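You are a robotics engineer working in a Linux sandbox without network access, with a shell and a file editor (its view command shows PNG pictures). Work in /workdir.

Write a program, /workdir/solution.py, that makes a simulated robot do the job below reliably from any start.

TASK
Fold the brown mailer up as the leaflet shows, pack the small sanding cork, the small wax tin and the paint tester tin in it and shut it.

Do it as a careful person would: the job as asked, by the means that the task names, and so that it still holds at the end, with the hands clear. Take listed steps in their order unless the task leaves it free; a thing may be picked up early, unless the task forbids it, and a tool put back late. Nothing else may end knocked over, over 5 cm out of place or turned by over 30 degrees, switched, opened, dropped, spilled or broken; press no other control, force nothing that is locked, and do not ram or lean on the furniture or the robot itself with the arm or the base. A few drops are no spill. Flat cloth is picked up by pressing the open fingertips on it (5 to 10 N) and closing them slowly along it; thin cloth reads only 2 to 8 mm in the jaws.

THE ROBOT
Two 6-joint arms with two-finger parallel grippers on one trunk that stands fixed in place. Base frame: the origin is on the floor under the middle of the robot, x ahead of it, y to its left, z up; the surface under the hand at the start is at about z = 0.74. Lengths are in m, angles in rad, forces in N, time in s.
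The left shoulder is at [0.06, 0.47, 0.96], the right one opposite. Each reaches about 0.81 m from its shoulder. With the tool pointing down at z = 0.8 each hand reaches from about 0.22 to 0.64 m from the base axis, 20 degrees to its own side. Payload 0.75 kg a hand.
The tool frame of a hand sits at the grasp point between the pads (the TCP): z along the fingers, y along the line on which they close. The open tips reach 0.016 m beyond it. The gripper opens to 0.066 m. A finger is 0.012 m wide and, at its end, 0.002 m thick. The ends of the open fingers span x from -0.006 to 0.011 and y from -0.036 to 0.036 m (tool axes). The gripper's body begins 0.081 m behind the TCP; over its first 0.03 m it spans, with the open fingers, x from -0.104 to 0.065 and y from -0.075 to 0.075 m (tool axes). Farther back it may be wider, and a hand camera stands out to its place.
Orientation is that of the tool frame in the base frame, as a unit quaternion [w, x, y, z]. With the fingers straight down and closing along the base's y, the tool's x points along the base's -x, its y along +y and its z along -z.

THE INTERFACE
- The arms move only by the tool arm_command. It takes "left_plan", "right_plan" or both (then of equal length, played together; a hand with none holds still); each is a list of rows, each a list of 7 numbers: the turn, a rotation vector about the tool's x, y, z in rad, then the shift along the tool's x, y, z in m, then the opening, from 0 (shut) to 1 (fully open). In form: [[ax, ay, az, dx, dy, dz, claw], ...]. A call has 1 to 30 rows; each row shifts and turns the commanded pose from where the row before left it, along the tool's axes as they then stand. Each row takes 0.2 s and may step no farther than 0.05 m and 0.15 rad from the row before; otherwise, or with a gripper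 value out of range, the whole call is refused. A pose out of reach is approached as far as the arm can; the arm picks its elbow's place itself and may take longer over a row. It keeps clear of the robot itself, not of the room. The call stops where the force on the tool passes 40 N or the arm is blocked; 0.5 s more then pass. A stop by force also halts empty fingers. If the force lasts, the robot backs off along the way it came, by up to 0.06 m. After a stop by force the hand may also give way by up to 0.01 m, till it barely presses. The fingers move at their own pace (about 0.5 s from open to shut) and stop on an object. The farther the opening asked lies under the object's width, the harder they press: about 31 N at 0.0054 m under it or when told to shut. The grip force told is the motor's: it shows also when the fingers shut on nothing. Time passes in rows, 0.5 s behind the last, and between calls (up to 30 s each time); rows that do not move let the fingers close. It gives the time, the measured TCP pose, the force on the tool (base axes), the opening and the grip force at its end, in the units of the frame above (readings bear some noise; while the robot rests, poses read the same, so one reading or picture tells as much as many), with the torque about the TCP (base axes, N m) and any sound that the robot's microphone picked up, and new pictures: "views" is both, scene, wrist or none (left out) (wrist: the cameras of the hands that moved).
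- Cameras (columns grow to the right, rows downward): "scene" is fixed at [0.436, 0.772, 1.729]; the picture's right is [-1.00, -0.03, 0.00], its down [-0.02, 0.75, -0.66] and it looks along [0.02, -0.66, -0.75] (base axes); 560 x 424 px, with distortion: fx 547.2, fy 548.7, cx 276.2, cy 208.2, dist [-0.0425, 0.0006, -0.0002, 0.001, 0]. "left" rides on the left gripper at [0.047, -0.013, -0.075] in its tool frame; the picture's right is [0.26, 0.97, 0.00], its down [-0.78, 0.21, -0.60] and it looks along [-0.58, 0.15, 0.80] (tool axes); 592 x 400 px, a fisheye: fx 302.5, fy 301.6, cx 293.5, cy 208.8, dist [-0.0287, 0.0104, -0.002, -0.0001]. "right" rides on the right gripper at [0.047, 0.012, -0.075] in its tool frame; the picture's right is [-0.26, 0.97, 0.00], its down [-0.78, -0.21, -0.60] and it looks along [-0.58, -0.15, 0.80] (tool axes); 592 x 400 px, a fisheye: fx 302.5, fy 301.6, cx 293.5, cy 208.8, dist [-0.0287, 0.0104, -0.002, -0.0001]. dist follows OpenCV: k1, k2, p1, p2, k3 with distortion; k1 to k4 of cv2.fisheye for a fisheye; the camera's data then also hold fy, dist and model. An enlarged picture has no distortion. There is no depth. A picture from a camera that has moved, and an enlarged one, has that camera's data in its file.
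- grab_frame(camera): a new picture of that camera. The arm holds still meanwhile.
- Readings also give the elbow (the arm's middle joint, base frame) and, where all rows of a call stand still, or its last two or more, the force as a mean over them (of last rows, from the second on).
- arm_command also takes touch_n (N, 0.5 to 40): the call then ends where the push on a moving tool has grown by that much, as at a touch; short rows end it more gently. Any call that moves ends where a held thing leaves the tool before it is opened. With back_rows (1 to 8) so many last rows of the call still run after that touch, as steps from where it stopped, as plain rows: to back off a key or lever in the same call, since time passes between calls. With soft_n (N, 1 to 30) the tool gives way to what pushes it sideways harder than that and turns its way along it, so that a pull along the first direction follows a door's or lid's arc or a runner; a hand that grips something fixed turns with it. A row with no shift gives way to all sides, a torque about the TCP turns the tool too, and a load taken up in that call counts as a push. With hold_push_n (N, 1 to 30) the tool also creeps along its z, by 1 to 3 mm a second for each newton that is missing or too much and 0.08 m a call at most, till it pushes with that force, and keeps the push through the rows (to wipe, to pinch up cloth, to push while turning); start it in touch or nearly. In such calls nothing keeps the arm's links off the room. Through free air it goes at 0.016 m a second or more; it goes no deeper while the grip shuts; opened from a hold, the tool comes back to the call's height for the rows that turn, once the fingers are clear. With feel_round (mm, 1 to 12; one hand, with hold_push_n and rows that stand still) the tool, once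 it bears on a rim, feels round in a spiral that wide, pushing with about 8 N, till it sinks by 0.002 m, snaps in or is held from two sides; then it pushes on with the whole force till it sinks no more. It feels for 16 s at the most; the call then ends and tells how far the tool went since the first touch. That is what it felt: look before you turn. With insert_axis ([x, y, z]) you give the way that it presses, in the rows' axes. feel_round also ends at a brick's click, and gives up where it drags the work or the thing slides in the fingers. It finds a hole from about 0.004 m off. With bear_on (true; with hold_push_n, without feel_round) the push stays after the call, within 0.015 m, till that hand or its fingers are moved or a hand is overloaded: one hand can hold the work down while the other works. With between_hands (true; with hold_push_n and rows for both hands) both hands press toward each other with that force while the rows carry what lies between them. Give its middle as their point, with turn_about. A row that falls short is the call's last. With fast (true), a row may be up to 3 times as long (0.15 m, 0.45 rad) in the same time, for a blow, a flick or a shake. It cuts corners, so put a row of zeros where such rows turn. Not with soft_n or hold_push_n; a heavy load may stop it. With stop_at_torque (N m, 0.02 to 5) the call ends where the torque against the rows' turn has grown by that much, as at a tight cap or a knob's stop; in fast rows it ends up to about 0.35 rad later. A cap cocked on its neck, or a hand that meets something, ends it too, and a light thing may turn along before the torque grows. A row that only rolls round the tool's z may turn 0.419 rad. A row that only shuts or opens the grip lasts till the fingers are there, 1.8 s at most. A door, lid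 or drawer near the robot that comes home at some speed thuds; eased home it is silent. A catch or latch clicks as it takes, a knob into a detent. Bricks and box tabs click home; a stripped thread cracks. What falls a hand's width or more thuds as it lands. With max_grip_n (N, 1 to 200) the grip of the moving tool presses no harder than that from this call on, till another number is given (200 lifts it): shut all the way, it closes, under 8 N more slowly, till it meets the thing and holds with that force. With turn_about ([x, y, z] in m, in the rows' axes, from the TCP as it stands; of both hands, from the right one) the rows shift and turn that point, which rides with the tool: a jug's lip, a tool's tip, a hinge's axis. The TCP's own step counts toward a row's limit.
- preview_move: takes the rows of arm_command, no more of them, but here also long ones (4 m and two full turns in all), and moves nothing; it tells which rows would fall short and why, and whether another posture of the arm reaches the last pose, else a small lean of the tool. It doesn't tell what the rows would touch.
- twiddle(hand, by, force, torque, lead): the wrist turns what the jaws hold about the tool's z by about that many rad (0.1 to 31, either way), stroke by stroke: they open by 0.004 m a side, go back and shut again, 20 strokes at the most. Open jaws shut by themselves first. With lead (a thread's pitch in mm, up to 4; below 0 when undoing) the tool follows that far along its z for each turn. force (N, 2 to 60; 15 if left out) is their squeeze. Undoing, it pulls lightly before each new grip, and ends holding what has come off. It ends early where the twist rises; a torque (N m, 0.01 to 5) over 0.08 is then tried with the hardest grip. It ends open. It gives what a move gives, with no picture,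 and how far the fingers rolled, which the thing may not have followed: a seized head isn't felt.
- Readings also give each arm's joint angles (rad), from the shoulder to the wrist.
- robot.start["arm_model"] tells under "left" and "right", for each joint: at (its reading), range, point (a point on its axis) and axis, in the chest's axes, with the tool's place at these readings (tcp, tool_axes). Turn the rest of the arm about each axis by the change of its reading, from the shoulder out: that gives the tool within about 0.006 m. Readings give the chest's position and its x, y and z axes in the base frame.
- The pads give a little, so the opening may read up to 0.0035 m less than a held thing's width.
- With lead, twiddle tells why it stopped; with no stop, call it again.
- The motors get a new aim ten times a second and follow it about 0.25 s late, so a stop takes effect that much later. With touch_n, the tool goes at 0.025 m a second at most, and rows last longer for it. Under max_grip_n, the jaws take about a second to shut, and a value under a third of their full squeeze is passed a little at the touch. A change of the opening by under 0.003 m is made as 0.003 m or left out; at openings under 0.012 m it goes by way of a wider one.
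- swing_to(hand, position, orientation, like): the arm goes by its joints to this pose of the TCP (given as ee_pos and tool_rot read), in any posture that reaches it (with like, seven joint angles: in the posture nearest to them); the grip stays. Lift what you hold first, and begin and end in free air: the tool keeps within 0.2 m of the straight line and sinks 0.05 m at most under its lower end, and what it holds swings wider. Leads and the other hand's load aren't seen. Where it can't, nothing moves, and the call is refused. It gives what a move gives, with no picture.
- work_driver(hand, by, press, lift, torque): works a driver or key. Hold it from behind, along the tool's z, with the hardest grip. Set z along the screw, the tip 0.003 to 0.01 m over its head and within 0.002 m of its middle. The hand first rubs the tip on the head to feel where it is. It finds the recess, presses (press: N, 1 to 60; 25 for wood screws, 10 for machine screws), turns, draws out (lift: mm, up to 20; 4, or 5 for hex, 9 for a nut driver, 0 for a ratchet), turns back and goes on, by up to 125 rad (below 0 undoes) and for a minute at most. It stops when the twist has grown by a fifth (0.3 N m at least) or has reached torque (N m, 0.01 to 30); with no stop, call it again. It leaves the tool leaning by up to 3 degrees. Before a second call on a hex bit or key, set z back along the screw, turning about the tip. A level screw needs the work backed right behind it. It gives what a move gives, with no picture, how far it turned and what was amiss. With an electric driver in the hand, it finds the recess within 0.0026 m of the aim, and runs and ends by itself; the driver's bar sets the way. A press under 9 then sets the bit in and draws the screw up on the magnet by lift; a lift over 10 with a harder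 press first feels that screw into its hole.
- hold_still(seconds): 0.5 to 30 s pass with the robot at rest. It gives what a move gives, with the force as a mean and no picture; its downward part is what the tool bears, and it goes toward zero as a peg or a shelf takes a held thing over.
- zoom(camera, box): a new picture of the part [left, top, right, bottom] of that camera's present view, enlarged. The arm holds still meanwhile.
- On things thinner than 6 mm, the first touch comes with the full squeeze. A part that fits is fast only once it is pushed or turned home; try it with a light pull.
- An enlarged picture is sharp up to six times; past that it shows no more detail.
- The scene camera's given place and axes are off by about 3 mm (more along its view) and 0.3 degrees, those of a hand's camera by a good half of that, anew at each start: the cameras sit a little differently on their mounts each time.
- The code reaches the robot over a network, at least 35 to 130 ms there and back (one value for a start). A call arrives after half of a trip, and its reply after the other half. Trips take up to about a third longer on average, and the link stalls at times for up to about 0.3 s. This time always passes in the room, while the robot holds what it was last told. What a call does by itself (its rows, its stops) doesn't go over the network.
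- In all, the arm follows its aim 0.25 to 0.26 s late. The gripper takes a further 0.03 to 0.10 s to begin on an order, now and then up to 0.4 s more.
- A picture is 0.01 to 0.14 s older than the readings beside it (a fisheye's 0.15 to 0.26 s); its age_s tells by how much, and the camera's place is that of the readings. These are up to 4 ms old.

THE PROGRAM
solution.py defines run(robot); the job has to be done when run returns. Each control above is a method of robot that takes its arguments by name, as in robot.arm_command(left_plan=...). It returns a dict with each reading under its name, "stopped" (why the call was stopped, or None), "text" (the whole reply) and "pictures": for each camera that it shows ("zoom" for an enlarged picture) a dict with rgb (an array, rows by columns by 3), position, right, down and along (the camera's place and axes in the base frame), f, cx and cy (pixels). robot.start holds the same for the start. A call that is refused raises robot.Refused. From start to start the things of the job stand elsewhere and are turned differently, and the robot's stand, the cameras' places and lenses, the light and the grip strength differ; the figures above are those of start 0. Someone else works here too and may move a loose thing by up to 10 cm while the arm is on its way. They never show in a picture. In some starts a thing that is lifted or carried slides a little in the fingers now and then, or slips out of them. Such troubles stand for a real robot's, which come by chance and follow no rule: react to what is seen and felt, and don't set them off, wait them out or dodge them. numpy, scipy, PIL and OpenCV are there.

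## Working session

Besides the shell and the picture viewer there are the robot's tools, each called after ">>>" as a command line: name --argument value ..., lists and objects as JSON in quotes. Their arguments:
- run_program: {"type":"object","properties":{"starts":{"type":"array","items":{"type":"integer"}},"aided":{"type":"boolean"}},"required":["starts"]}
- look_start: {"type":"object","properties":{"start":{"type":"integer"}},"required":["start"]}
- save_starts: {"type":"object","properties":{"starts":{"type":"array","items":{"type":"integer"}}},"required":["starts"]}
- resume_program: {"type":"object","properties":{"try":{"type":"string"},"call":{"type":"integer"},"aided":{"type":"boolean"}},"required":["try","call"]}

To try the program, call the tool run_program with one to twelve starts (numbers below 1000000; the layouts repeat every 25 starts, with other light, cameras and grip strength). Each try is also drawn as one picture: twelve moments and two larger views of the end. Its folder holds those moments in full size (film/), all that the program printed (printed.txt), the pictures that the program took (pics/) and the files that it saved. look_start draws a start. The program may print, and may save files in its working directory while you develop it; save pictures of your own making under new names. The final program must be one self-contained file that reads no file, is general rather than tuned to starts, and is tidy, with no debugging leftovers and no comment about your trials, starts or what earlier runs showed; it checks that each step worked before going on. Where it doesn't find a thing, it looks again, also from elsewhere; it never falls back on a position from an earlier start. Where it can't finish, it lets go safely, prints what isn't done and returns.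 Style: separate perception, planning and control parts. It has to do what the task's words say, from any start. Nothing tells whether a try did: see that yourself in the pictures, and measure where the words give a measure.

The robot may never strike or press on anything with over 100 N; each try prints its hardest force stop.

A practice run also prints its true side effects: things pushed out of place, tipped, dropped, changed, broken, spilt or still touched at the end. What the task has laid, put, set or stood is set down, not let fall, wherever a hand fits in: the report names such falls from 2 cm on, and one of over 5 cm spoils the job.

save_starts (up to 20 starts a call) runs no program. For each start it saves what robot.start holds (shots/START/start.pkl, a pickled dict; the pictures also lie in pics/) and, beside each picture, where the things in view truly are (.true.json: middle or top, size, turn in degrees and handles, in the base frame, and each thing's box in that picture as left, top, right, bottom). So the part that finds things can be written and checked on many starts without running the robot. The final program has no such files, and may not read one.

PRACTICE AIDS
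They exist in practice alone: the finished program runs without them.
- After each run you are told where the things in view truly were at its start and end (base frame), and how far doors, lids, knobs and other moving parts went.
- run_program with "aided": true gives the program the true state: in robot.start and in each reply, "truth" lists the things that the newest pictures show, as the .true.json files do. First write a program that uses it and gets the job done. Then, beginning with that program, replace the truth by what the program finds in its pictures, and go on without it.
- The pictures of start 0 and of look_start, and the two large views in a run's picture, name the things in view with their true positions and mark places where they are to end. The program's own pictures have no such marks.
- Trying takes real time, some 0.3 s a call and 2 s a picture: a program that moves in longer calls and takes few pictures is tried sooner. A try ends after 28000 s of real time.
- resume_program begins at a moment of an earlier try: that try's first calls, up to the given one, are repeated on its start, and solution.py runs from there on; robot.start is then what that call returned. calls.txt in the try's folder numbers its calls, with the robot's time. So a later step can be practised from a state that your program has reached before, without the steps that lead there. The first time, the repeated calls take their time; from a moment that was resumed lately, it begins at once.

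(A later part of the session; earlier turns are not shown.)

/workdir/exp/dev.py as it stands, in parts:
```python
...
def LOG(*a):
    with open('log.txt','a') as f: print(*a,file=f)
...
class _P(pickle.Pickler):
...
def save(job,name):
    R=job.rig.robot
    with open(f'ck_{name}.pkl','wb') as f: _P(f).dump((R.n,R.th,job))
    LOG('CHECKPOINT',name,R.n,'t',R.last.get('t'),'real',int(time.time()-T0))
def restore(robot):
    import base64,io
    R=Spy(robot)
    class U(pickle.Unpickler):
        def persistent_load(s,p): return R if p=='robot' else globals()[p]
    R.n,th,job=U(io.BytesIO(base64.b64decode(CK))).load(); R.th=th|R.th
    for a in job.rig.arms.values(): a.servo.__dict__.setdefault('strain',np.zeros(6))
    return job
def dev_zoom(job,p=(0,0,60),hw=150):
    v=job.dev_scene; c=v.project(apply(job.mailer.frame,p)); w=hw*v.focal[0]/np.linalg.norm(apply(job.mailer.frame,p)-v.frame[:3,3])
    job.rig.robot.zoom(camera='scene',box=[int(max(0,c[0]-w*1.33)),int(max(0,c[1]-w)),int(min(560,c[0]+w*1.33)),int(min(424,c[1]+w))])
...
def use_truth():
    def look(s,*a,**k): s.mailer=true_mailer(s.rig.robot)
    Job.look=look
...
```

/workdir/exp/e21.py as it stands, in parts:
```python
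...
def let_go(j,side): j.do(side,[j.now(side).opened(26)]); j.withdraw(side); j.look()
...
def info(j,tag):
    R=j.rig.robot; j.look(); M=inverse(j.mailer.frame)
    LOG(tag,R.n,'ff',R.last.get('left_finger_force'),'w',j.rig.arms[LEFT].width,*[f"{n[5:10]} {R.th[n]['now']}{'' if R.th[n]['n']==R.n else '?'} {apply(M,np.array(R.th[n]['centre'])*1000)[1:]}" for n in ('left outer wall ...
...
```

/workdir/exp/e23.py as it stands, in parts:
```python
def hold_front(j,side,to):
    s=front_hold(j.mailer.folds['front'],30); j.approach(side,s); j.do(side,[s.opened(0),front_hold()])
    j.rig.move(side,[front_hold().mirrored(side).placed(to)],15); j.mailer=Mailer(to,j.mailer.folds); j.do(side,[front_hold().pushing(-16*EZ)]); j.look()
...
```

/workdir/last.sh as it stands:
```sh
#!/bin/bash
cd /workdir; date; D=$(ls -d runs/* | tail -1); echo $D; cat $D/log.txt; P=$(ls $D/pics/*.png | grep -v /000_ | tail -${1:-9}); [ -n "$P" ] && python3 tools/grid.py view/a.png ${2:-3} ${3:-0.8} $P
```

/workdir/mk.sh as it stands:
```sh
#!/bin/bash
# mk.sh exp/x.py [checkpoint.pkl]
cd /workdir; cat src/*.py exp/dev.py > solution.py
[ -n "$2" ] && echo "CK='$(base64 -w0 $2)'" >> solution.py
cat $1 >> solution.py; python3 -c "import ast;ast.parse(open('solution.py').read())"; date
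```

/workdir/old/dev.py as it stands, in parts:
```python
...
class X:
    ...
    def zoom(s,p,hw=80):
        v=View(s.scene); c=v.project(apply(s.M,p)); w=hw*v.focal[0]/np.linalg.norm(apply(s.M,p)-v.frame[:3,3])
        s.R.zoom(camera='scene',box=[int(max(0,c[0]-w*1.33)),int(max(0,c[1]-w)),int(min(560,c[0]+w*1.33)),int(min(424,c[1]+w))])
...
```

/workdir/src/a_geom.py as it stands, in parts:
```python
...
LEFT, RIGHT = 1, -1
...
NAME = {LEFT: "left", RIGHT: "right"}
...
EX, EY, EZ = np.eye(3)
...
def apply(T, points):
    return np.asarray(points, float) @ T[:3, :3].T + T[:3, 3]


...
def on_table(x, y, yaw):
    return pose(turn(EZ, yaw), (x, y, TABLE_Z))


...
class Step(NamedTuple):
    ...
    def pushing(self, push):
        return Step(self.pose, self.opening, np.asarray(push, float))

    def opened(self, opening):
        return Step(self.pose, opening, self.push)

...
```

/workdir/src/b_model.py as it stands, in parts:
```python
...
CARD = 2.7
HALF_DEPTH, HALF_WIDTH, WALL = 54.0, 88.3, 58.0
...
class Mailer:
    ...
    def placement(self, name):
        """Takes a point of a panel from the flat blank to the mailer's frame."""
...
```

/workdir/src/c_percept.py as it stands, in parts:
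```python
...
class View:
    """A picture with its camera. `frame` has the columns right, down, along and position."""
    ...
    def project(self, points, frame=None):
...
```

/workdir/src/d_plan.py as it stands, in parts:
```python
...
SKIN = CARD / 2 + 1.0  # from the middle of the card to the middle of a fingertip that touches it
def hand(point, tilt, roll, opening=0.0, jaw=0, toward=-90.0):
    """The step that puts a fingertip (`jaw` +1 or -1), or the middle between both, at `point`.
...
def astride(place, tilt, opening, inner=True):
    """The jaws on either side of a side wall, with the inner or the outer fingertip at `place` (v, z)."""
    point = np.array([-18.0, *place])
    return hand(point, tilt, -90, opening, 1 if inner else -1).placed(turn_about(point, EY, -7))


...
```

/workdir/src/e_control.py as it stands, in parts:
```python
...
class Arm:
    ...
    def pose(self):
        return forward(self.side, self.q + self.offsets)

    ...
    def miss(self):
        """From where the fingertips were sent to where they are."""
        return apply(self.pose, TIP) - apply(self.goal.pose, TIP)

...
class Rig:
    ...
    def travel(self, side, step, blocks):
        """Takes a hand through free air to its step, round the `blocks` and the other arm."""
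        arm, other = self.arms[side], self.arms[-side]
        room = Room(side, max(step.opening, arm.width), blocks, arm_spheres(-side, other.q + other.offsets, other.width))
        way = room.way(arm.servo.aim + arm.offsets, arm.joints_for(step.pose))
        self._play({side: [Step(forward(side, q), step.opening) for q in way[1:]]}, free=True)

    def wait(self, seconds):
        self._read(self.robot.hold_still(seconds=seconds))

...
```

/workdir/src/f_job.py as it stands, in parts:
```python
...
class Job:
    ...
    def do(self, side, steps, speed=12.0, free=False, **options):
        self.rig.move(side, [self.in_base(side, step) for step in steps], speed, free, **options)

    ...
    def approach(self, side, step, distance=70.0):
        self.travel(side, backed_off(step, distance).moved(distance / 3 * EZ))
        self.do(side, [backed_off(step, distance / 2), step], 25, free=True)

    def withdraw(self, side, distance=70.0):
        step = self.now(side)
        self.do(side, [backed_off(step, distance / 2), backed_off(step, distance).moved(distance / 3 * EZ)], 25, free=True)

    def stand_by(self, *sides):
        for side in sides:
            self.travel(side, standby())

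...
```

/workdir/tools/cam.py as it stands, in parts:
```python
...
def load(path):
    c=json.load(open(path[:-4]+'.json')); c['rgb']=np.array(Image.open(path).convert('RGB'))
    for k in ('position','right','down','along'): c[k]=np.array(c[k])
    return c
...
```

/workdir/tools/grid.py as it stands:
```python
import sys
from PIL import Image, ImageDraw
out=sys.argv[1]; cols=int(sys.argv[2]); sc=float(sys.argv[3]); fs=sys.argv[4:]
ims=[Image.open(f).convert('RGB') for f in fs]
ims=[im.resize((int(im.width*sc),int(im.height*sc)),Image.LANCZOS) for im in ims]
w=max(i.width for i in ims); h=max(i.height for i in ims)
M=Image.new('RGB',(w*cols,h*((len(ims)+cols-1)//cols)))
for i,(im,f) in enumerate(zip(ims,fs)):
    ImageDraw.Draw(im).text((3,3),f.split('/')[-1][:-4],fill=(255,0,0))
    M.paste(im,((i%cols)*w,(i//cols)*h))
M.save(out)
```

View /workdir/view/a.png

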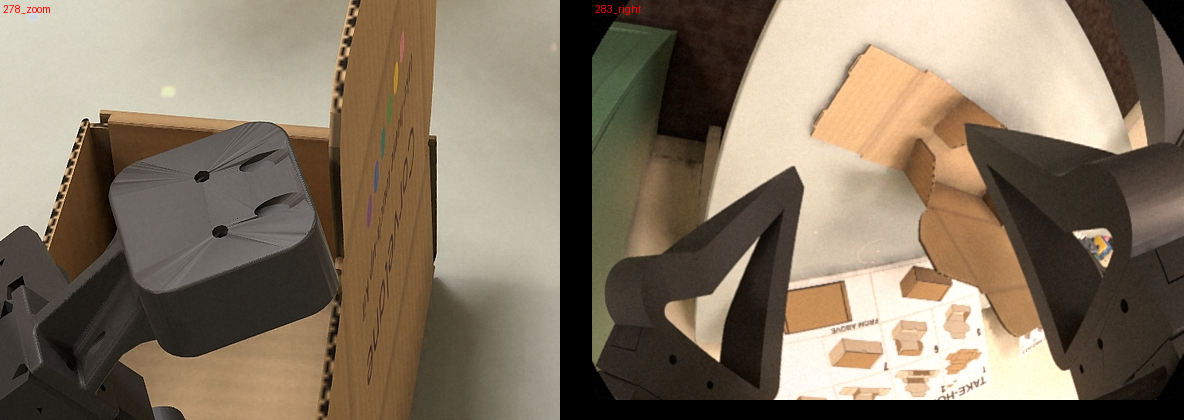

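```bash
cd /workdir && sed -n '1,/^def run/p' exp/e21.py | head -n -1 > exp/e24.py; cat >> exp/e24.py <<'E'
def run(robot):
    use_truth(); j=restore(robot); j.look(); side=LEFT; R=j.rig.robot
    j.do(side,[astride((HALF_WIDTH+SKIN+1,z),t,w,False) for z,t,w in ((18,0,33),(12,0,35))])
    A=lambda w: astride((HALF_WIDTH+SKIN,12),0,max(w,10),False).opened(w)
    j.do(side,[A(w) for w in (29,23,17,13,8.8)]); info(j,'light'); j.do(side,[A(8.8)]*3); info(j,'light')
    for w,f in ((8.8,6),(8.8,12),(0,8),(0,16),(0,24)):
        if j.mailer.folds['top',side]>85: break
        j.do(side,[A(w).pushing(-f*EZ)]*3); info(j,(w,f)); LOG(j.rig.arms[side].miss)
    j.do(side,[A(0)]*3); info(j,'shut')
    for w in (12,24): j.do(side,[A(w)]); info(j,w)
    j.withdraw(side,70); j.look()
    j.stand_by(side); let_go(j,-side); j.stand_by(-side); save(j,'side1')
    j.travel(RIGHT,hand([-10,20,100],15,0,66)); j.rig.wait(.5); R.grab_frame(camera='right'); info(j,'end')
    R.zoom(camera='right',box=[170,40,420,210])
E
./mk.sh exp/e24.py runs/038_start19/ck_astride.pkl
```

```text
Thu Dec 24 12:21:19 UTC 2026
```

>>> resume_program --try "038_start19" --call 216 --aided true

```text
start 19: the program ran to its end; ended at 478 s after 21 calls; force stops 0; side effects: none; picture: runs/041_start19/film.png
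truly, at the start (base frame, m): brown mailer middle [0.297, -0.059, 0.741], turned -90.0 degrees; small sanding cork middle [0.324, 0.331, 0.749], turned 111.0 degrees; brown mailer inside top [0.301, -0.059, 0.743], turned -90.0 degrees; small wax tin middle [0.401, 0.208, 0.75], turned 74.0 degrees; paint tester tin middle [0.493, 0.274, 0.753], turned -133.0 degrees; brown mailer back wall middle [0.38, -0.059, 0.741], turned to -0.0 degrees (shut 90.0, open 0.0); brown mailer left back ear middle [0.378, 0.05, 0.741], turned to 0.0 degrees (shut 90.0, open 0.0); brown mailer left outer wall middle [0.296, 0.058, 0.741], turned to -0.0 degrees (shut 90.0, open 0.0); brown mailer left wall top middle [0.296, 0.091, 0.741], turned to 0.0 degrees (shut 90.0, open 0.0); brown mailer lid middle [0.461, -0.059, 0.741], turned to -0.0 degrees (shut 90.0, open 0.0); brown mailer left lid wing middle [0.461, 0.04, 0.741], turned to 0.0 degrees (shut 90.0, open 0.0); brown mailer front wall middle [0.214, -0.059, 0.741], turned to -0.0 degrees (shut 90.0, open 0.0); brown mailer left inner wall middle [0.296, 0.123, 0.741], turned to 0.0 degrees (shut 90.0, open 0.0); brown mailer left front ear middle [0.215, 0.049, 0.741], turned to -0.0 degrees (shut 90.0, open 0.0); brown mailer right back ear middle [0.378, -0.167, 0.741], turned to 0.0 degrees (shut 90.0, open 0.0); brown mailer right outer wall middle [0.297, -0.177, 0.741], turned to -0.0 degrees (shut 90.0, open 0.0)
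truly, at the end (base frame, m): brown mailer middle [0.431, -0.039, 0.741], turned -90.0 degrees; small sanding cork middle [0.324, 0.331, 0.749], turned 111.0 degrees; brown mailer inside top [0.435, -0.039, 0.743], turned -90.0 degrees; small wax tin middle [0.408, 0.349, 0.75], turned 74.0 degrees; paint tester tin middle [0.493, 0.274, 0.753], turned -133.0 degrees; brown mailer lid middle [0.502, -0.039, 0.851], turned to -0.3 degrees (shut 90.0, open 0.0); brown mailer front wall middle [0.374, -0.039, 0.77], turned to 84.1 degrees (shut 90.0, open 0.0); brown mailer right lid wing middle [0.501, -0.138, 0.851], turned to 0.0 degrees (shut 90.0, open 0.0); brown mailer right front ear middle [0.396, -0.132, 0.771], turned to 70.6 degrees (shut 90.0, open 0.0); brown mailer back wall middle [0.489, -0.039, 0.77], turned to 81.4 degrees (shut 90.0, open 0.0); brown mailer right back ear middle [0.466, -0.132, 0.772], turned to 69.8 degrees (shut 90.0, open 0.0); brown mailer tuck flap middle [0.514, -0.039, 0.927], turned to -0.0 degrees (shut 90.0, open 0.0); brown mailer left inner wall middle [0.431, 0.056, 0.8], turned to 65.1 degrees (shut 90.0, open 0.0); brown mailer left front ear middle [0.398, 0.047, 0.771], turned to 86.7 degrees (shut 90.0, open 0.0); brown mailer left back ear middle [0.466, 0.046, 0.772], turned to 88.9 degrees (shut 90.0, open 0.0); brown mailer right outer wall middle [0.43, -0.157, 0.742], turned to 0.8 degrees (shut 90.0, open 0.0)
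truly, parts that move: brown mailer back wall turns from 90 (shut) to 0 (open) degrees: -0 at the start, -0 to 91.3 on the way, 81.4 at the end; brown mailer left back ear turns from 90 (shut) to 0 (open) degrees: 0 at the start, 0 to 89.8 on the way, 88.9 at the end; brown mailer left outer wall turns from 90 (shut) to 0 (open) degrees: -0 at the start, -0 to 90.3 on the way, 51.4 at the end; brown mailer left wall top turns from 90 (shut) to 0 (open) degrees: 0 at the start, 0 to 94.5 on the way, 50 at the end; brown mailer lid turns from 90 (shut) to 0 (open) degrees: -0 at the start, -0.3 to -0 on the way, -0.3 at the end; brown mailer left lid wing turns from 90 (shut) to 0 (open) degrees: 0 at the start, 0 to 1.3 on the way, 1.3 at the end; brown mailer front wall turns from 90 (shut) to 0 (open) degrees: -0 at the start, -0 to 84.9 on the way, 84.1 at the end; brown mailer left inner wall turns from 90 (shut) to 0 (open) degrees: 0 at the start, 0 to 110.8 on the way, 65.1 at the end
```

```bash
cd /workdir && ./last.sh 2 2 1
```

```text
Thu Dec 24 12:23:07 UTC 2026
runs/041_start19
217 l [-18  73  12] miss [2.4 0.2 3.7] f [ 1.4 -2.  -4.8] w34 front=85 back=90 feL=90 beL=90 oL=90 tL=94 iL=56 wL=1 feR=71 beR=67 box 435 -34 741 yaw -94 tilt 0
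218 l [-18  85  12] miss [ 2.1 -2.5  4.2] f [-0.7  0.8 -2.4] w13 tL=71 iL=103 oR=1 box 435 -36 742 yaw -93 tilt 0
light 218 ff 6.9 w 13.0 outer 89.5 [89.1 31. ] wall  71.3 [85.1 61. ] inner 103.2 [80.1 34. ] back  89.5 [85.7 29. ] front 89.4 [85.4 32. ]
  call 219 {'stopped': 'stopped in row 2 (left hand): the held thing left the tool; the commanded pose is now the measured one'}
220 l [-18  85  12] miss [2.8 0.3 3.8] f [-0.6  0.3 -1.3] w8 tL=69 iL=111 
light 220 ff 20.7 w 8.4 outer 90.0 [88.1 31. ] wall  69.4 [85.1 61. ] inner 110.6 [82.1 33. ] back  89.5 [85.7 29. ] front 89.5 [85.4 31. ]
221 l [-18  85  12] miss [1.8 0.3 3.7] f [ 1.2 -1.  -8.6] w8 beR=68 box 434 -38 742 yaw -93 tilt 0
(8.8, 6) 221 ff 20.4 w 8.3 outer 90.0 [88.1 31. ] wall  69.2 [85.1 61. ] inner 110.8 [82.1 33. ] back  89.5 [85.7 29. ] front 89.5 [85.4 31. ]
[1.8 0.2 3.7]
222 l [-18  85  12] miss [2.7 1.2 3.6] f [  0.7  -0.9 -14.1] w8  
(8.8, 12) 222 ff 21.3 w 8.3 outer 90.0 [88.1 31. ] wall  69.4 [85.1 61. ] inner 110.7 [82.1 33. ] back  89.5 [85.7 29. ] front 89.5 [85.4 31. ]
[2.7 1.1 3.6]
223 l [-18  85  12] miss [1.7 1.  3.9] f [  2.2  -2.  -11.5] w8  
(0, 8) 223 ff 20.5 w 8.3 outer 90.0 [88.1 31. ] wall  69.3 [85.1 61. ] inner 110.8 [82.1 33. ] back  89.5 [85.1 29. ] front 89.5 [84.9 31. ]
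[1.8 0.9 3.9]
224 l [-18  85  12] miss [2.7 1.  3.6] f [  0.4  -0.3 -17.2] w8  
(0, 16) 224 ff 20.9 w 8.3 outer 90.0 [88.1 31. ] wall  69.3 [85.1 61. ] inner 110.7 [82.1 33. ] back  89.5 [85.1 29. ] front 89.5 [84.9 31. ]
[2.8 0.9 3.6]
225 l [-18  85  12] miss [2.4 1.1 3.4] f [  0.2  -0.1 -24.7] w8  
(0, 24) 225 ff 21.2 w 8.4 outer 90.0 [88.1 31. ] wall  69.8 [85.1 61. ] inner 110.3 [82.1 33. ] back  89.5 [85.1 29. ] front 89.5 [84.9 31. ]
[2.5 1.  3.4]
226 l [-18  85  12] miss [2.1 1.2 5.4] f [ 1.5 -1.7 -3.4] w8  box 432 -38 742 yaw -92 tilt 1
shut 226 ff 21.0 w 8.4 outer 90.0 [88.1 32. ] wall  69.4 [85.1 62. ] inner 110.7 [82.1 35. ] back  89.5 [85.1 30. ] front 89.5 [84.9 33. ]
227 l [-18  84  12] miss [ 4.5 -0.9 10.8] f [ 3.  -3.3 -9.4] w12 tL=71 iL=105 beR=70 box 434 -39 745 yaw -92 tilt 2
12 227 ff 3.4 w 12.3 outer 89.6 [88.1 37. ] wall  70.7 [83.1 67. ] inner 104.9 [79.1 39. ] back  89.5 [84.1 35. ] front 89.4 [83.9 37. ]
228 l [-18  78  12] miss [ 4.5 -0.7 10.3] f [ 1.7 -2.  -7.3] w25  box 434 -40 742 yaw -91 tilt 0
24 228 ff 1.1 w 24.6 outer 89.6 [88. 32.] wall  70.1 [85. 62.] inner 105.5 [80. 34.] back  89.5 [84.5 30. ] front 89.4 [85.4 32. ]
229 l [-21  79 115] miss [ 2.4 -2.2 11.1] f [-0.7  1.2 -4.8] w24 back=91 box 431 -39 743 yaw -90 tilt 1
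231 r [29 92 35] miss [ 0.7 -0.5  0.9] f [ 0.1 -0.1 -0.5] w26 back=81 tL=50 box 431 -39 741 yaw -90 tilt 0
232 r [-10 106 115] miss [ 2.1 -1.2  7.4] f [ 3.9 -3.3 -8.4] w26  
CHECKPOINT side1 233 t 472.9 real 53
end 236 ff None w 62.300000000000004 outer 51.4? [107.  24.] wall  50.0? [124.  50.] inner 65.1 [95. 60.] back  88.9 [85. 32.] front 86.7 [86. 31.]
```

View /workdir/view/a.png

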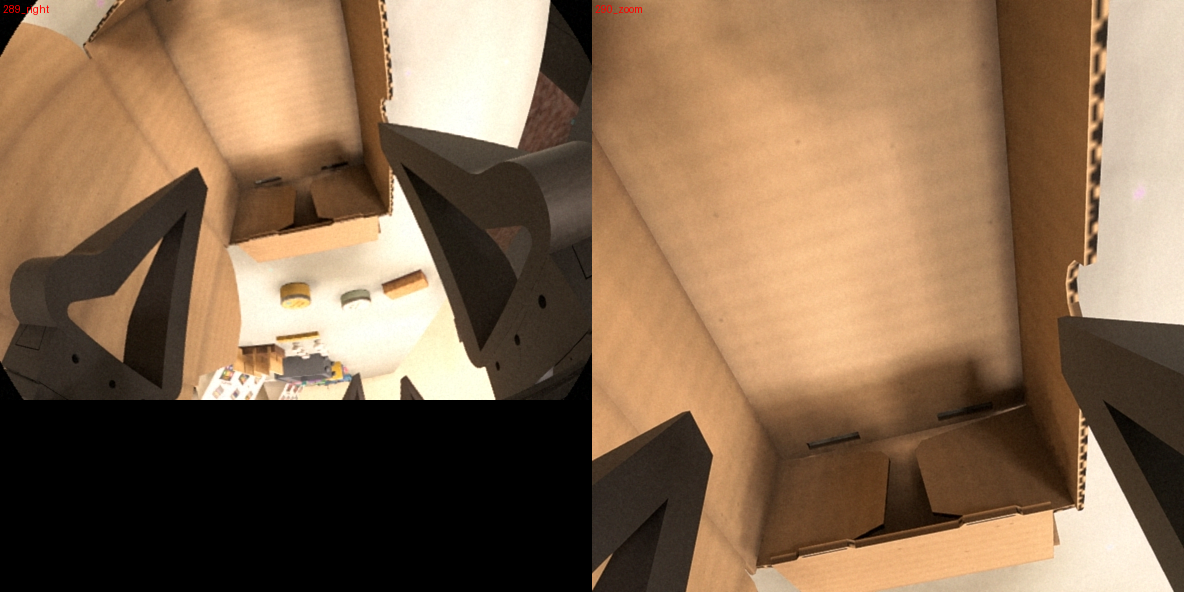

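```bash
cd /workdir && python3 - <<'E'
import json
d=json.load(open('/workdir/shots/19/pics/000_scene.true.json'))
L=d if isinstance(d,list) else [v for v in d.values() if isinstance(v,list)][0]
for t in L:
    if 'left' in t['name'] or t['name']=='brown mailer': print({k:t[k] for k in t if k not in('box',)})
E
sed -n '1,/^def run/p' exp/e21.py | head -n -1 > exp/e25.py; cat >> exp/e25.py <<'E'
def hz(j,side,p,hw):
    A=j.rig.arms[side]; v=View(j.rig.robot.start['pictures'].get(NAME[side]) or j.cam,A.pose@A.mount); P=apply(j.mailer.frame,p); c=v.project(P); w=hw*300/np.linalg.norm(P-v.frame[:3,3])
    j.rig.robot.zoom(camera=NAME[side],box=[int(max(0,c[0]-w*1.48)),int(max(0,c[1]-w)),int(min(592,c[0]+w*1.48)),int(min(400,c[1]+w))])
def run(robot):
    use_truth(); j=restore(robot); j.look(); side=LEFT; R=j.rig.robot
    j.travel(RIGHT,hand([-5,45,75],48,0,66)); j.do(RIGHT,[hand([-5,20,35],50,0,66)]); j.rig.wait(.5); j.cam=R.grab_frame(camera='right')['pictures']['right']; info(j,'start'); hz(j,RIGHT,(0,80,15),38)
    A=lambda w,z=12: astride((HALF_WIDTH+SKIN,z),0,max(w,10),False).opened(w)
    s=A(0).opened(30); j.approach(side,s,80)
    for g in (2,3,4.5,6,7.5):
        j.do(side,[A(0)],max_grip_n=g); info(j,g); j.rig.wait(1); info(j,g)
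        if j.rig.arms[side].width<9: break
    hz(j,RIGHT,(20,80,8),22)
    j.do(side,[A(0)],max_grip_n=1); j.rig.wait(2); info(j,'1N')
    j.do(side,[A(0).opened(24)],max_grip_n=200); info(j,'open'); hz(j,RIGHT,(20,80,8),22)
E
./mk.sh exp/e25.py runs/039_start19/ck_side1.pkl
```

```text
{'name': 'brown mailer', 'centre': [0.297, -0.059, 0.741], 'size': [0.176, 0.108, 0.003], 'yaw': -90.0, 'tilt': 0, 'foot_top_z': [0.74, 0.743]}
{'name': 'brown mailer left back ear', 'centre': [0.378, 0.05, 0.741], 'handles': [[0.374, 0.068, 0.741]], 'moves': 'turns', 'axis': [1.0, 0.0, 0.0], 'pivot': [0.38, 0.026, 0.741], 'now': 0.0, 'shut_open': [90.0, 0.0]}
{'name': 'brown mailer left outer wall', 'centre': [0.296, 0.058, 0.741], 'moves': 'turns', 'axis': [1.0, 0.0, 0.0], 'pivot': [0.296, 0.029, 0.741], 'now': -0.0, 'shut_open': [90.0, 0.0]}
{'name': 'brown mailer left wall top', 'centre': [0.296, 0.091, 0.741], 'moves': 'turns', 'axis': [1.0, 0.0, 0.0], 'pivot': [0.296, 0.087, 0.741], 'now': 0.0, 'shut_open': [90.0, 0.0]}
{'name': 'brown mailer left lid wing', 'centre': [0.461, 0.04, 0.741], 'handles': [[0.472, 0.059, 0.741]], 'moves': 'turns', 'axis': [1.0, 0.0, 0.0], 'pivot': [0.459, 0.018, 0.741], 'now': 0.0, 'shut_open': [90.0, 0.0]}
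{'name': 'brown mailer left inner wall', 'centre': [0.296, 0.123, 0.741], 'handles': [[0.296, 0.143, 0.741]], 'moves': 'turns', 'axis': [1.0, 0.0, 0.0], 'pivot': [0.296, 0.094, 0.741], 'now': 0.0, 'shut_open': [90.0, 0.0]}
{'name': 'brown mailer left front ear', 'centre': [0.215, 0.049, 0.741], 'handles': [[0.218, 0.068, 0.741]], 'moves': 'turns', 'axis': [1.0, 0.0, 0.0], 'pivot': [0.213, 0.026, 0.741], 'now': -0.0, 'shut_open': [90.0, 0.0]}
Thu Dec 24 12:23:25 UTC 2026
```

>>> resume_program --try "039_start19" --call 231 --aided true

```text
start 19: the program crashed; ended at 478 s after 7 calls; force stops 1, the hardest at 40 N; side effects: wm box left inner is still touched; wm box right front ear is still touched; wm box right dust is still touched; picture: runs/042_start19/film.png
truly, at the start (base frame, m): brown mailer middle [0.297, -0.059, 0.741], turned -90.0 degrees; small sanding cork middle [0.324, 0.331, 0.749], turned 111.0 degrees; brown mailer inside top [0.301, -0.059, 0.743], turned -90.0 degrees; small wax tin middle [0.401, 0.208, 0.75], turned 74.0 degrees; paint tester tin middle [0.493, 0.274, 0.753], turned -133.0 degrees; brown mailer back wall middle [0.38, -0.059, 0.741], turned to -0.0 degrees (shut 90.0, open 0.0); brown mailer left back ear middle [0.378, 0.05, 0.741], turned to 0.0 degrees (shut 90.0, open 0.0); brown mailer left outer wall middle [0.296, 0.058, 0.741], turned to -0.0 degrees (shut 90.0, open 0.0); brown mailer left wall top middle [0.296, 0.091, 0.741], turned to 0.0 degrees (shut 90.0, open 0.0); brown mailer lid middle [0.461, -0.059, 0.741], turned to -0.0 degrees (shut 90.0, open 0.0); brown mailer left lid wing middle [0.461, 0.04, 0.741], turned to 0.0 degrees (shut 90.0, open 0.0); brown mailer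 front wall middle [0.214, -0.059, 0.741], turned to -0.0 degrees (shut 90.0, open 0.0); brown mailer left inner wall middle [0.296, 0.123, 0.741], turned to 0.0 degrees (shut 90.0, open 0.0); brown mailer left front ear middle [0.215, 0.049, 0.741], turned to -0.0 degrees (shut 90.0, open 0.0); brown mailer right back ear middle [0.378, -0.167, 0.741], turned to 0.0 degrees (shut 90.0, open 0.0); brown mailer right outer wall middle [0.297, -0.177, 0.741], turned to -0.0 degrees (shut 90.0, open 0.0)
truly, at the end (base frame, m): brown mailer middle [0.429, -0.012, 0.741], turned -86.0 degrees; small sanding cork middle [0.324, 0.331, 0.749], turned 111.0 degrees; brown mailer inside top [0.433, -0.012, 0.743], turned -86.0 degrees; small wax tin middle [0.408, 0.349, 0.75], turned 74.0 degrees; paint tester tin middle [0.493, 0.274, 0.753], turned -133.0 degrees; brown mailer left inner wall middle [0.424, 0.059, 0.798], turned to 63.3 degrees (shut 90.0, open 0.0); brown mailer left front ear middle [0.385, 0.051, 0.769], turned to 142.4 degrees (shut 90.0, open 0.0); brown mailer left wall top middle [0.422, 0.089, 0.8], turned to 50.9 degrees (shut 90.0, open 0.0); brown mailer right front ear middle [0.403, -0.11, 0.769], turned to 63.7 degrees (shut 90.0, open 0.0); brown mailer left outer wall middle [0.423, 0.084, 0.77], turned to 75.0 degrees (shut 90.0, open 0.0); brown mailer right back ear middle [0.501, -0.102, 0.775], turned to 65.3 degrees (shut 90.0, open 0.0); brown mailer front wall middle [0.375, -0.016, 0.77], turned to 89.3 degrees (shut 90.0, open 0.0); brown mailer right outer wall middle [0.438, -0.129, 0.742], turned to 0.8 degrees (shut 90.0, open 0.0); brown mailer right lid wing middle [0.516, -0.104, 0.823], turned to 8.2 degrees (shut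 90.0, open 0.0); brown mailer back wall middle [0.507, -0.006, 0.758], turned to 34.3 degrees (shut 90.0, open 0.0); brown mailer left back ear middle [0.488, 0.071, 0.776], turned to 105.4 degrees (shut 90.0, open 0.0)
truly, parts that move: brown mailer back wall turns from 90 (shut) to 0 (open) degrees: -0 at the start, -0 to 91.5 on the way, 34.3 at the end; brown mailer left back ear turns from 90 (shut) to 0 (open) degrees: 0 at the start, 0 to 105.4 on the way, 105.4 at the end; brown mailer left outer wall turns from 90 (shut) to 0 (open) degrees: -0 at the start, -0 to 90.3 on the way, 75 at the end; brown mailer left wall top turns from 90 (shut) to 0 (open) degrees: 0 at the start, 0 to 94.4 on the way, 50.9 at the end; brown mailer lid turns from 90 (shut) to 0 (open) degrees: -0 at the start, -0.3 to 76.2 on the way, 76.2 at the end; brown mailer left lid wing turns from 90 (shut) to 0 (open) degrees: 0 at the start, 0 to 1.3 on the way, 1.3 at the end; brown mailer front wall turns from 90 (shut) to 0 (open) degrees: -0 at the start, -0 to 89.3 on the way, 89.3 at the end; brown mailer left inner wall turns from 90 (shut) to 0 (open) degrees: 0 at the start, 0 to 110.6 on the way, 63.3 at the end
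Traceback (most recent call last):
  File "solution.py", line 971, in run
    s=A(0).opened(30); j.approach(side,s,80)
                       ~~~~~~~~~~^^^^^^^^^^^
  File "solution.py", line 784, in approach
    self.do(side, [backed_off(step, distance / 2), step], 25, free=True)
    ~~~~~~~^^^^^^^^^^^^^^^^^^^^^^^^^^^^^^^^^^^^^^^^^^^^^^^^^^^^^^^^^^^^^
  File "solution.py", line 923, in f
    try: do(s,side,steps,*a,**k)
         ~~^^^^^^^^^^^^^^^^^^^^^
  File "solution.py", line 777, in do
    self.rig.move(side, [self.in_base(side, step) for step in steps], speed, free, **options)
    ~~~~~~~~~~~~~^^^^^^^^^^^^^^^^^^^^^^^^^^^^^^^^^^^^^^^^^^^^^^^^^^^^^^^^^^^^^^^^^^^^^^^^^^^^
  File "solution.py", line 688, in move
    self.follow({side: steps}, speed, free, **options)
    ~~~~~~~~~~~^^^^^^^^^^^^^^^^^^^^^^^^^^^^^^^^^^^^^^^
  File "solution.py", line 701, in follow
    self._play({side: steps[1:] for side, steps in dense.items()}, free, **options)
    ~~~~~~~~~~^^^^^^^^^^^^^^^^^^^^^^^^^^^^^^^^^^^^^^^^^^^^^^^^^^^^^^^^^^^^^^^^^^^^^
  File "solution.py", line 744, in _play
    raise Trouble(why)
<run_path>.Trouble: stopped in row 5 (left hand): the force on the tool passed its limit at 40 N (the readings are from after the stop); the commanded pose is now the measured one
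```

```bash
cd /workdir && ./last.sh 4 2 1
```

```text
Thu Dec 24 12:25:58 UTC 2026
runs/042_start19
233 r [-5 20 35] miss [36.   7.1 35.6] f [  2.9 -13.  -15.5] w66 front=84 back=81 lid=20 feL=90 beL=90 oL=90 tL=70 iL=106 wL=1 feR=70 beR=67 oR=4 wR=2 box 437 -23 754 yaw -88 tilt 14
start 235 ff None w 62.4 outer 89.6? [75.8 31. ] wall  69.8 [85.6 72. ] inner 106.1 [80.8 45. ] back  89.5? [68.8 31. ] front 89.5? [75. 31.]
  call 238 {'stopped': 'stopped in row 5 (left hand): the force on the tool passed its limit at 40 N (the readings are from after the stop); the commanded pose is now the measured one'}
238 l [-18  85  12] miss [0. 0. 0.] f [0. 0. 0.] w31 front=89 back=34 lid=76 feL=142 beL=105 oL=75 tL=51 iL=63 feR=64 beR=65 oR=1 wR=8 box 429 -12 741 yaw -86 tilt 0
```

View /workdir/view/a.png

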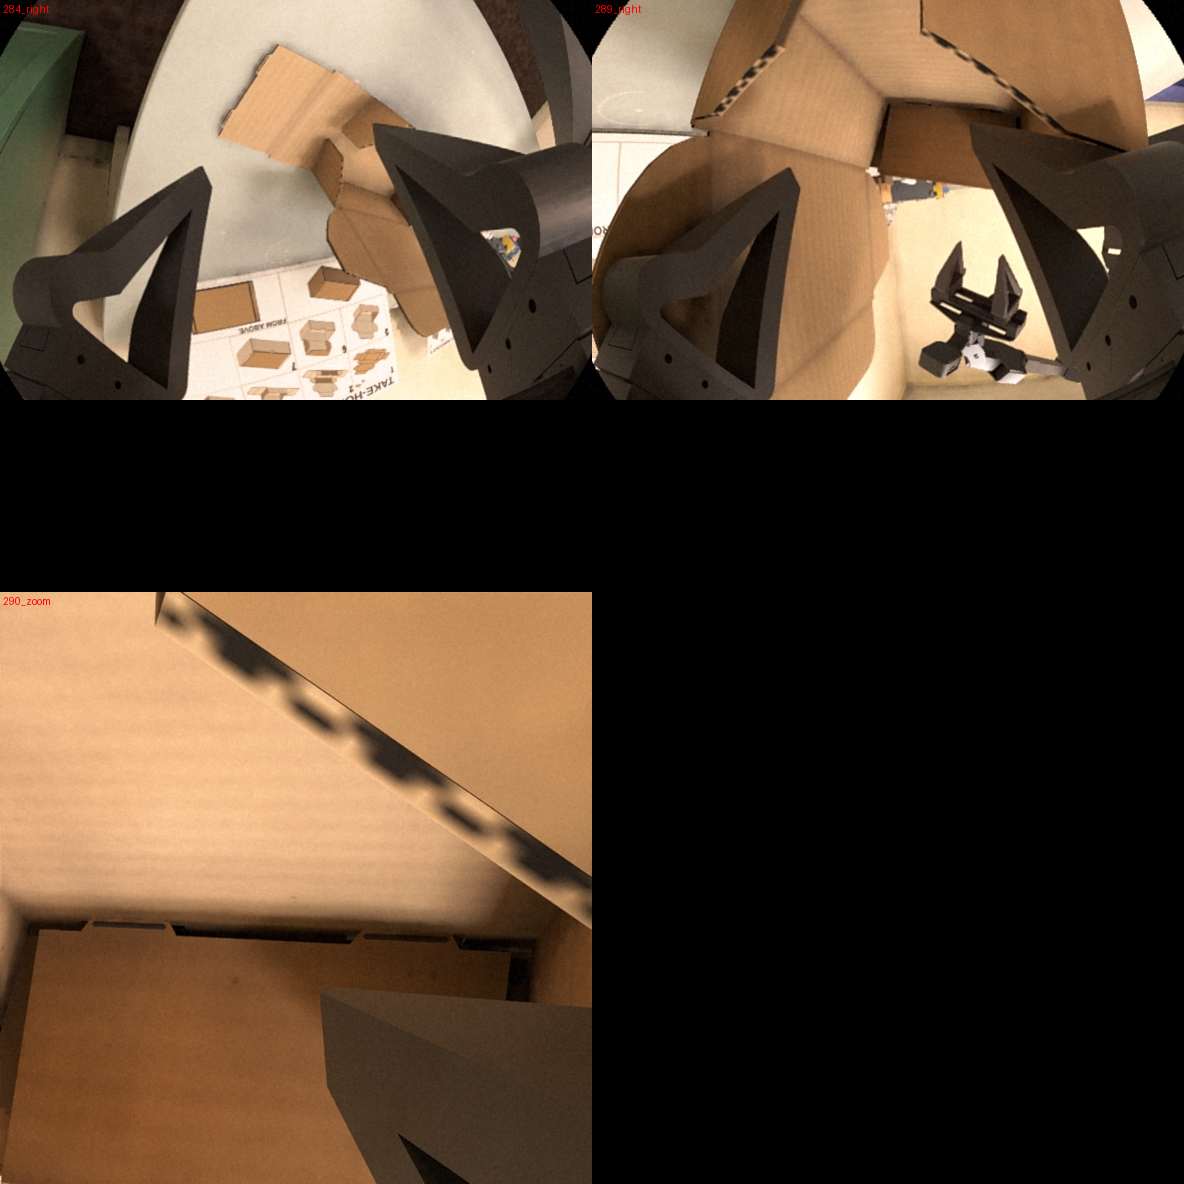

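```bash
cd /workdir && sed -n '1,/^def run/p' exp/e25.py | head -n -1 > exp/e26.py; cat >> exp/e26.py <<'E'
def run(robot):
    use_truth(); j=restore(robot); j.look(); side=LEFT; R=j.rig.robot
    hold_front(j,-side,on_table(425,-30*side,0)); j.rig.wait(.5); j.cam=R.grab_frame(camera='right')['pictures']['right']; j.cam['rgb']=j.cam['rgb'][:1,:1]
    A=lambda w,z=12: astride((HALF_WIDTH+SKIN,z),0,max(w,10),False).opened(w)
    s=A(0).opened(30); j.approach(side,s,80); j.do(side,[A(0).opened(16)]); save(j,'astride')
    for g in (2,3,4.5,6,7.5):
        j.do(side,[A(0)],max_grip_n=g); info(j,g); j.rig.wait(1); info(j,g)
        if j.rig.arms[side].width<9: break
    j.do(side,[A(0)],max_grip_n=1); j.rig.wait(2); info(j,'1N')
    for g,f in ((3,10),(6,16),(10,24)):
        if j.mailer.folds['top',side]>85: break
        j.do(side,[A(0).pushing(-f*EZ)]*3,max_grip_n=g); info(j,(g,f)); LOG(j.rig.arms[side].miss)
        j.do(side,[A(0).opened(16)]*2); info(j,'open'); j.do(side,[A(0)],max_grip_n=7.5)
    j.do(side,[A(0).opened(24)],max_grip_n=200); info(j,'open'); j.withdraw(side); j.stand_by(side); save(j,'side1')
E
./mk.sh exp/e26.py runs/039_start19/ck_side1.pkl
```

```text
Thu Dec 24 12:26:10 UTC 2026
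```

>>> resume_program --try "039_start19" --call 231 --aided true

```text
start 19: the program crashed; ended at 481 s after 9 calls; force stops 1, the hardest at 42 N; side effects: wm box front is still touched; wm box left inner is still touched; picture: runs/043_start19/film.png
truly, at the start (base frame, m): brown mailer middle [0.297, -0.059, 0.741], turned -90.0 degrees; small sanding cork middle [0.324, 0.331, 0.749], turned 111.0 degrees; brown mailer inside top [0.301, -0.059, 0.743], turned -90.0 degrees; small wax tin middle [0.401, 0.208, 0.75], turned 74.0 degrees; paint tester tin middle [0.493, 0.274, 0.753], turned -133.0 degrees; brown mailer back wall middle [0.38, -0.059, 0.741], turned to -0.0 degrees (shut 90.0, open 0.0); brown mailer left back ear middle [0.378, 0.05, 0.741], turned to 0.0 degrees (shut 90.0, open 0.0); brown mailer left outer wall middle [0.296, 0.058, 0.741], turned to -0.0 degrees (shut 90.0, open 0.0); brown mailer left wall top middle [0.296, 0.091, 0.741], turned to 0.0 degrees (shut 90.0, open 0.0); brown mailer lid middle [0.461, -0.059, 0.741], turned to -0.0 degrees (shut 90.0, open 0.0); brown mailer left lid wing middle [0.461, 0.04, 0.741], turned to 0.0 degrees (shut 90.0, open 0.0); brown mailer front wall middle [0.214, -0.059, 0.741], turned to -0.0 degrees (shut 90.0, open 0.0); brown mailer left inner wall middle [0.296, 0.123, 0.741], turned to 0.0 degrees (shut 90.0, open 0.0); brown mailer left front ear middle [0.215, 0.049, 0.741], turned to -0.0 degrees (shut 90.0, open 0.0); brown mailer right back ear middle [0.378, -0.167, 0.741], turned to 0.0 degrees (shut 90.0, open 0.0); brown mailer right outer wall middle [0.297, -0.177, 0.741], turned to -0.0 degrees (shut 90.0, open 0.0)
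truly, at the end (base frame, m): brown mailer middle [0.429, -0.032, 0.742], turned -91.0 degrees; small sanding cork middle [0.324, 0.331, 0.749], turned 111.0 degrees; brown mailer inside top [0.433, -0.032, 0.743], turned -91.0 degrees; small wax tin middle [0.408, 0.349, 0.75], turned 74.0 degrees; paint tester tin middle [0.493, 0.274, 0.753], turned -133.0 degrees; brown mailer left inner wall middle [0.43, 0.047, 0.799], turned to 49.9 degrees (shut 90.0, open 0.0); brown mailer front wall middle [0.374, -0.032, 0.77], turned to 88.0 degrees (shut 90.0, open 0.0); brown mailer left front ear middle [0.399, 0.052, 0.77], turned to 91.2 degrees (shut 90.0, open 0.0); brown mailer left wall top middle [0.43, 0.078, 0.797], turned to 65.9 degrees (shut 90.0, open 0.0); brown mailer right front ear middle [0.396, -0.125, 0.77], turned to 70.6 degrees (shut 90.0, open 0.0); brown mailer left outer wall middle [0.43, 0.068, 0.768], turned to 65.5 degrees (shut 90.0, open 0.0); brown mailer left back ear middle [0.469, 0.036, 0.77], turned to 132.4 degrees (shut 90.0, open 0.0); brown mailer left lid wing middle [0.492, 0.065, 0.852], turned to 1.3 degrees (shut 90.0, open 0.0); brown mailer right outer wall middle [0.428, -0.15, 0.742], turned to 0.7 degrees (shut 90.0, open 0.0); brown mailer right back ear middle [0.462, -0.127, 0.771], turned to 67.4 degrees (shut 90.0, open 0.0); brown mailer back wall middle [0.485, -0.033, 0.771], turned to 85.7 degrees (shut 90.0, open 0.0)
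truly, parts that move: brown mailer back wall turns from 90 (shut) to 0 (open) degrees: -0 at the start, -0 to 91.4 on the way, 85.7 at the end; brown mailer left back ear turns from 90 (shut) to 0 (open) degrees: 0 at the start, 0 to 132.4 on the way, 132.4 at the end; brown mailer left outer wall turns from 90 (shut) to 0 (open) degrees: -0 at the start, -0 to 89.6 on the way, 65.5 at the end; brown mailer left wall top turns from 90 (shut) to 0 (open) degrees: 0 at the start, 0 to 69.8 on the way, 65.9 at the end; brown mailer lid turns from 90 (shut) to 0 (open) degrees: -0 at the start, -0.3 to -0 on the way, -0.3 at the end; brown mailer left lid wing turns from 90 (shut) to 0 (open) degrees: 0 at the start, 0 to 1.3 on the way, 1.3 at the end; brown mailer front wall turns from 90 (shut) to 0 (open) degrees: -0 at the start, -0 to 89.2 on the way, 88 at the end; brown mailer left inner wall turns from 90 (shut) to 0 (open) degrees: 0 at the start, 0 to 106.3 on the way, 49.9 at the end
Traceback (most recent call last):
  File "solution.py", line 971, in run
    s=A(0).opened(30); j.approach(side,s,80); j.do(side,[A(0).opened(16)]); save(j,'astride')
                       ~~~~~~~~~~^^^^^^^^^^^
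  File "solution.py", line 784, in approach
    self.do(side, [backed_off(step, distance / 2), step], 25, free=True)
    ~~~~~~~^^^^^^^^^^^^^^^^^^^^^^^^^^^^^^^^^^^^^^^^^^^^^^^^^^^^^^^^^^^^^
  File "solution.py", line 923, in f
    try: do(s,side,steps,*a,**k)
         ~~^^^^^^^^^^^^^^^^^^^^^
  File "solution.py", line 777, in do
    self.rig.move(side, [self.in_base(side, step) for step in steps], speed, free, **options)
    ~~~~~~~~~~~~~^^^^^^^^^^^^^^^^^^^^^^^^^^^^^^^^^^^^^^^^^^^^^^^^^^^^^^^^^^^^^^^^^^^^^^^^^^^^
  File "solution.py", line 688, in move
    self.follow({side: steps}, speed, free, **options)
    ~~~~~~~~~~~^^^^^^^^^^^^^^^^^^^^^^^^^^^^^^^^^^^^^^^
  File "solution.py", line 701, in follow
    self._play({side: steps[1:] for side, steps in dense.items()}, free, **options)
    ~~~~~~~~~~^^^^^^^^^^^^^^^^^^^^^^^^^^^^^^^^^^^^^^^^^^^^^^^^^^^^^^^^^^^^^^^^^^^^^
  File "solution.py", line 744, in _play
    raise Trouble(why)
<run_path>.Trouble: stopped in row 5 (left hand): the force on the tool passed its limit at 42 N (the readings are from after the stop); the commanded pose is now the measured one
```

```bash
cd /workdir && ./last.sh 1 1 1
```

```text
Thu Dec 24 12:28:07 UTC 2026
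runs/043_start19
233 r [-57  35  35] miss [0.4 1.5 0.7] f [ 1.8 -3.4 -5.4] w30 front=84 back=91 feL=90 beL=90 oL=90 tL=70 iL=106 wL=1 feR=71 beR=67 box 435 -36 741 yaw -94 tilt 0
234 r [-54  35  35] miss [ 0.3 -1.1  0.5] f [-0.8  1.4  3.6] w2 front=89 box 435 -34 742 yaw -93 tilt 0
236 r [-54  35  35] miss [1.  0.7 0.3] f [  1.8  -2.9 -14.1] w2  box 427 -29 742 yaw -90 tilt 1
  call 240 {'stopped': 'stopped in row 5 (left hand): the force on the tool passed its limit at 42 N (the readings are from after the stop); the commanded pose is now the measured one'}
240 l [-18  85  12] miss [0. 0. 0.] f [0. 0. 0.] w30 back=86 feL=92 oL=66 tL=66 iL=50 box 429 -32 742 yaw -91 tilt 0
```

```bash
cd /workdir && sed -n '1,/^def run/p' exp/e25.py | head -n -1 > exp/e26.py; cat >> exp/e26.py <<'E'
def info(j,tag):
    R=j.rig.robot; j.look(); f=j.mailer.folds; e=apply(j.mailer.placement(('inner',LEFT)),[0,212.3,CARD/2])
    LOG(tag,R.n,'ff',R.last.get('left_finger_force'),'w%.1f'%j.rig.arms[LEFT].width,[f[k,LEFT] for k in('outer','top','inner')],e[1:],'dz%.1f'%j.rig.arms[LEFT].miss[2])
def run(robot):
    use_truth(); j=restore(robot); j.look(); side=LEFT; R=j.rig.robot
    j.do(side,[astride((HALF_WIDTH+SKIN+1,z),t,w,False) for z,t,w in ((18,0,33),(10,0,35))])
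    A=lambda w: astride((HALF_WIDTH+SKIN,10),0,max(w,10),False).opened(w)
    j.do(side,[A(w) for w in (29,23,17)]); info(j,17)
    for g in (3,4,5,6,7.5):
        j.do(side,[A(0)],max_grip_n=g); info(j,g); j.rig.wait(1); info(j,g)
        if j.rig.arms[side].width<9.5: break
    j.do(side,[A(0)],max_grip_n=1); j.rig.wait(2); info(j,'1N')
    for g,f in ((3,10),(6,18),(10,24)):
        if j.mailer.folds['top',side]>85: break
        j.do(side,[A(0).pushing(-f*EZ)]*3,max_grip_n=g); info(j,(g,f))
        j.do(side,[A(0).opened(16)]*2); info(j,'open'); j.do(side,[A(0)],max_grip_n=7.5); info(j,'shut')
    j.do(side,[A(0).opened(24)],max_grip_n=200); info(j,'open'); j.withdraw(side); j.stand_by(side); let_go(j,-side); j.stand_by(-side); dev_zoom(j); info(j,'end'); save(j,'side1')
E
./mk.sh exp/e26.py runs/038_start19/ck_astride.pkl
```

```text
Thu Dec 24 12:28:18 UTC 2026
```

>>> resume_program --try "038_start19" --call 216 --aided true

```text
start 19: the program ran to its end; ended at 490 s after 30 calls; force stops 0; side effects: none; picture: runs/044_start19/film.png
truly, at the start (base frame, m): brown mailer middle [0.297, -0.059, 0.741], turned -90.0 degrees; small sanding cork middle [0.324, 0.331, 0.749], turned 111.0 degrees; brown mailer inside top [0.301, -0.059, 0.743], turned -90.0 degrees; small wax tin middle [0.401, 0.208, 0.75], turned 74.0 degrees; paint tester tin middle [0.493, 0.274, 0.753], turned -133.0 degrees; brown mailer back wall middle [0.38, -0.059, 0.741], turned to -0.0 degrees (shut 90.0, open 0.0); brown mailer left back ear middle [0.378, 0.05, 0.741], turned to 0.0 degrees (shut 90.0, open 0.0); brown mailer left outer wall middle [0.296, 0.058, 0.741], turned to -0.0 degrees (shut 90.0, open 0.0); brown mailer left wall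 top middle [0.296, 0.091, 0.741], turned to 0.0 degrees (shut 90.0, open 0.0); brown mailer lid middle [0.461, -0.059, 0.741], turned to -0.0 degrees (shut 90.0, open 0.0); brown mailer left lid wing middle [0.461, 0.04, 0.741], turned to 0.0 degrees (shut 90.0, open 0.0); brown mailer front wall middle [0.214, -0.059, 0.741], turned to -0.0 degrees (shut 90.0, open 0.0); brown mailer left inner wall middle [0.296, 0.123, 0.741], turned to 0.0 degrees (shut 90.0, open 0.0); brown mailer left front ear middle [0.215, 0.049, 0.741], turned to -0.0 degrees (shut 90.0, open 0.0); brown mailer right back ear middle [0.378, -0.167, 0.741], turned to 0.0 degrees (shut 90.0, open 0.0); brown mailer right outer wall middle [0.297, -0.177, 0.741], turned to -0.0 degrees (shut 90.0, open 0.0)
truly, at the end (base frame, m): brown mailer middle [0.436, -0.028, 0.741], turned -96.0 degrees; small sanding cork middle [0.324, 0.331, 0.749], turned 111.0 degrees; brown mailer inside top [0.44, -0.028, 0.743], turned -96.0 degrees; small wax tin middle [0.408, 0.349, 0.75], turned 74.0 degrees; paint tester tin middle [0.493, 0.274, 0.753], turned -133.0 degrees; brown mailer left wall top middle [0.45, 0.096, 0.79], turned to 51.2 degrees (shut 90.0, open 0.0); brown mailer right inner wall middle [0.415, -0.208, 0.743], turned to 0.7 degrees (shut 90.0, open 0.0); brown mailer left inner wall middle [0.446, 0.067, 0.8], turned to 63.4 degrees (shut 90.0, open 0.0); brown mailer right lid wing middle [0.495, -0.133, 0.851], turned to 0.0 degrees (shut 90.0, open 0.0); brown mailer left lid wing middle [0.517, 0.062, 0.851], turned to 1.3 degrees (shut 90.0, open 0.0); brown mailer right wall top middle [0.419, -0.176, 0.742], turned to 0.8 degrees (shut 90.0, open 0.0); brown mailer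 left outer wall middle [0.448, 0.078, 0.764], turned to 51.2 degrees (shut 90.0, open 0.0); brown mailer right front ear middle [0.391, -0.116, 0.771], turned to 70.6 degrees (shut 90.0, open 0.0); brown mailer left front ear middle [0.412, 0.061, 0.771], turned to 87.8 degrees (shut 90.0, open 0.0); brown mailer right outer wall middle [0.422, -0.144, 0.742], turned to 0.6 degrees (shut 90.0, open 0.0); brown mailer right back ear middle [0.462, -0.127, 0.772], turned to 63.3 degrees (shut 90.0, open 0.0)
truly, parts that move: brown mailer back wall turns from 90 (shut) to 0 (open) degrees: -0 at the start, -0 to 91.8 on the way, 81.4 at the end; brown mailer left back ear turns from 90 (shut) to 0 (open) degrees: 0 at the start, 0 to 89.8 on the way, 89.4 at the end; brown mailer left outer wall turns from 90 (shut) to 0 (open) degrees: -0 at the start, -0 to 90.3 on the way, 51.2 at the end; brown mailer left wall top turns from 90 (shut) to 0 (open) degrees: 0 at the start, 0 to 94.5 on the way, 51.2 at the end; brown mailer lid turns from 90 (shut) to 0 (open) degrees: -0 at the start, -0.3 to -0 on the way, -0.3 at the end; brown mailer left lid wing turns from 90 (shut) to 0 (open) degrees: 0 at the start, 0 to 1.3 on the way, 1.3 at the end; brown mailer front wall turns from 90 (shut) to 0 (open) degrees: -0 at the start, -0 to 84.9 on the way, 84.1 at the end; brown mailer left inner wall turns from 90 (shut) to 0 (open) degrees: 0 at the start, 0 to 109.8 on the way, 63.4 at the end
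```

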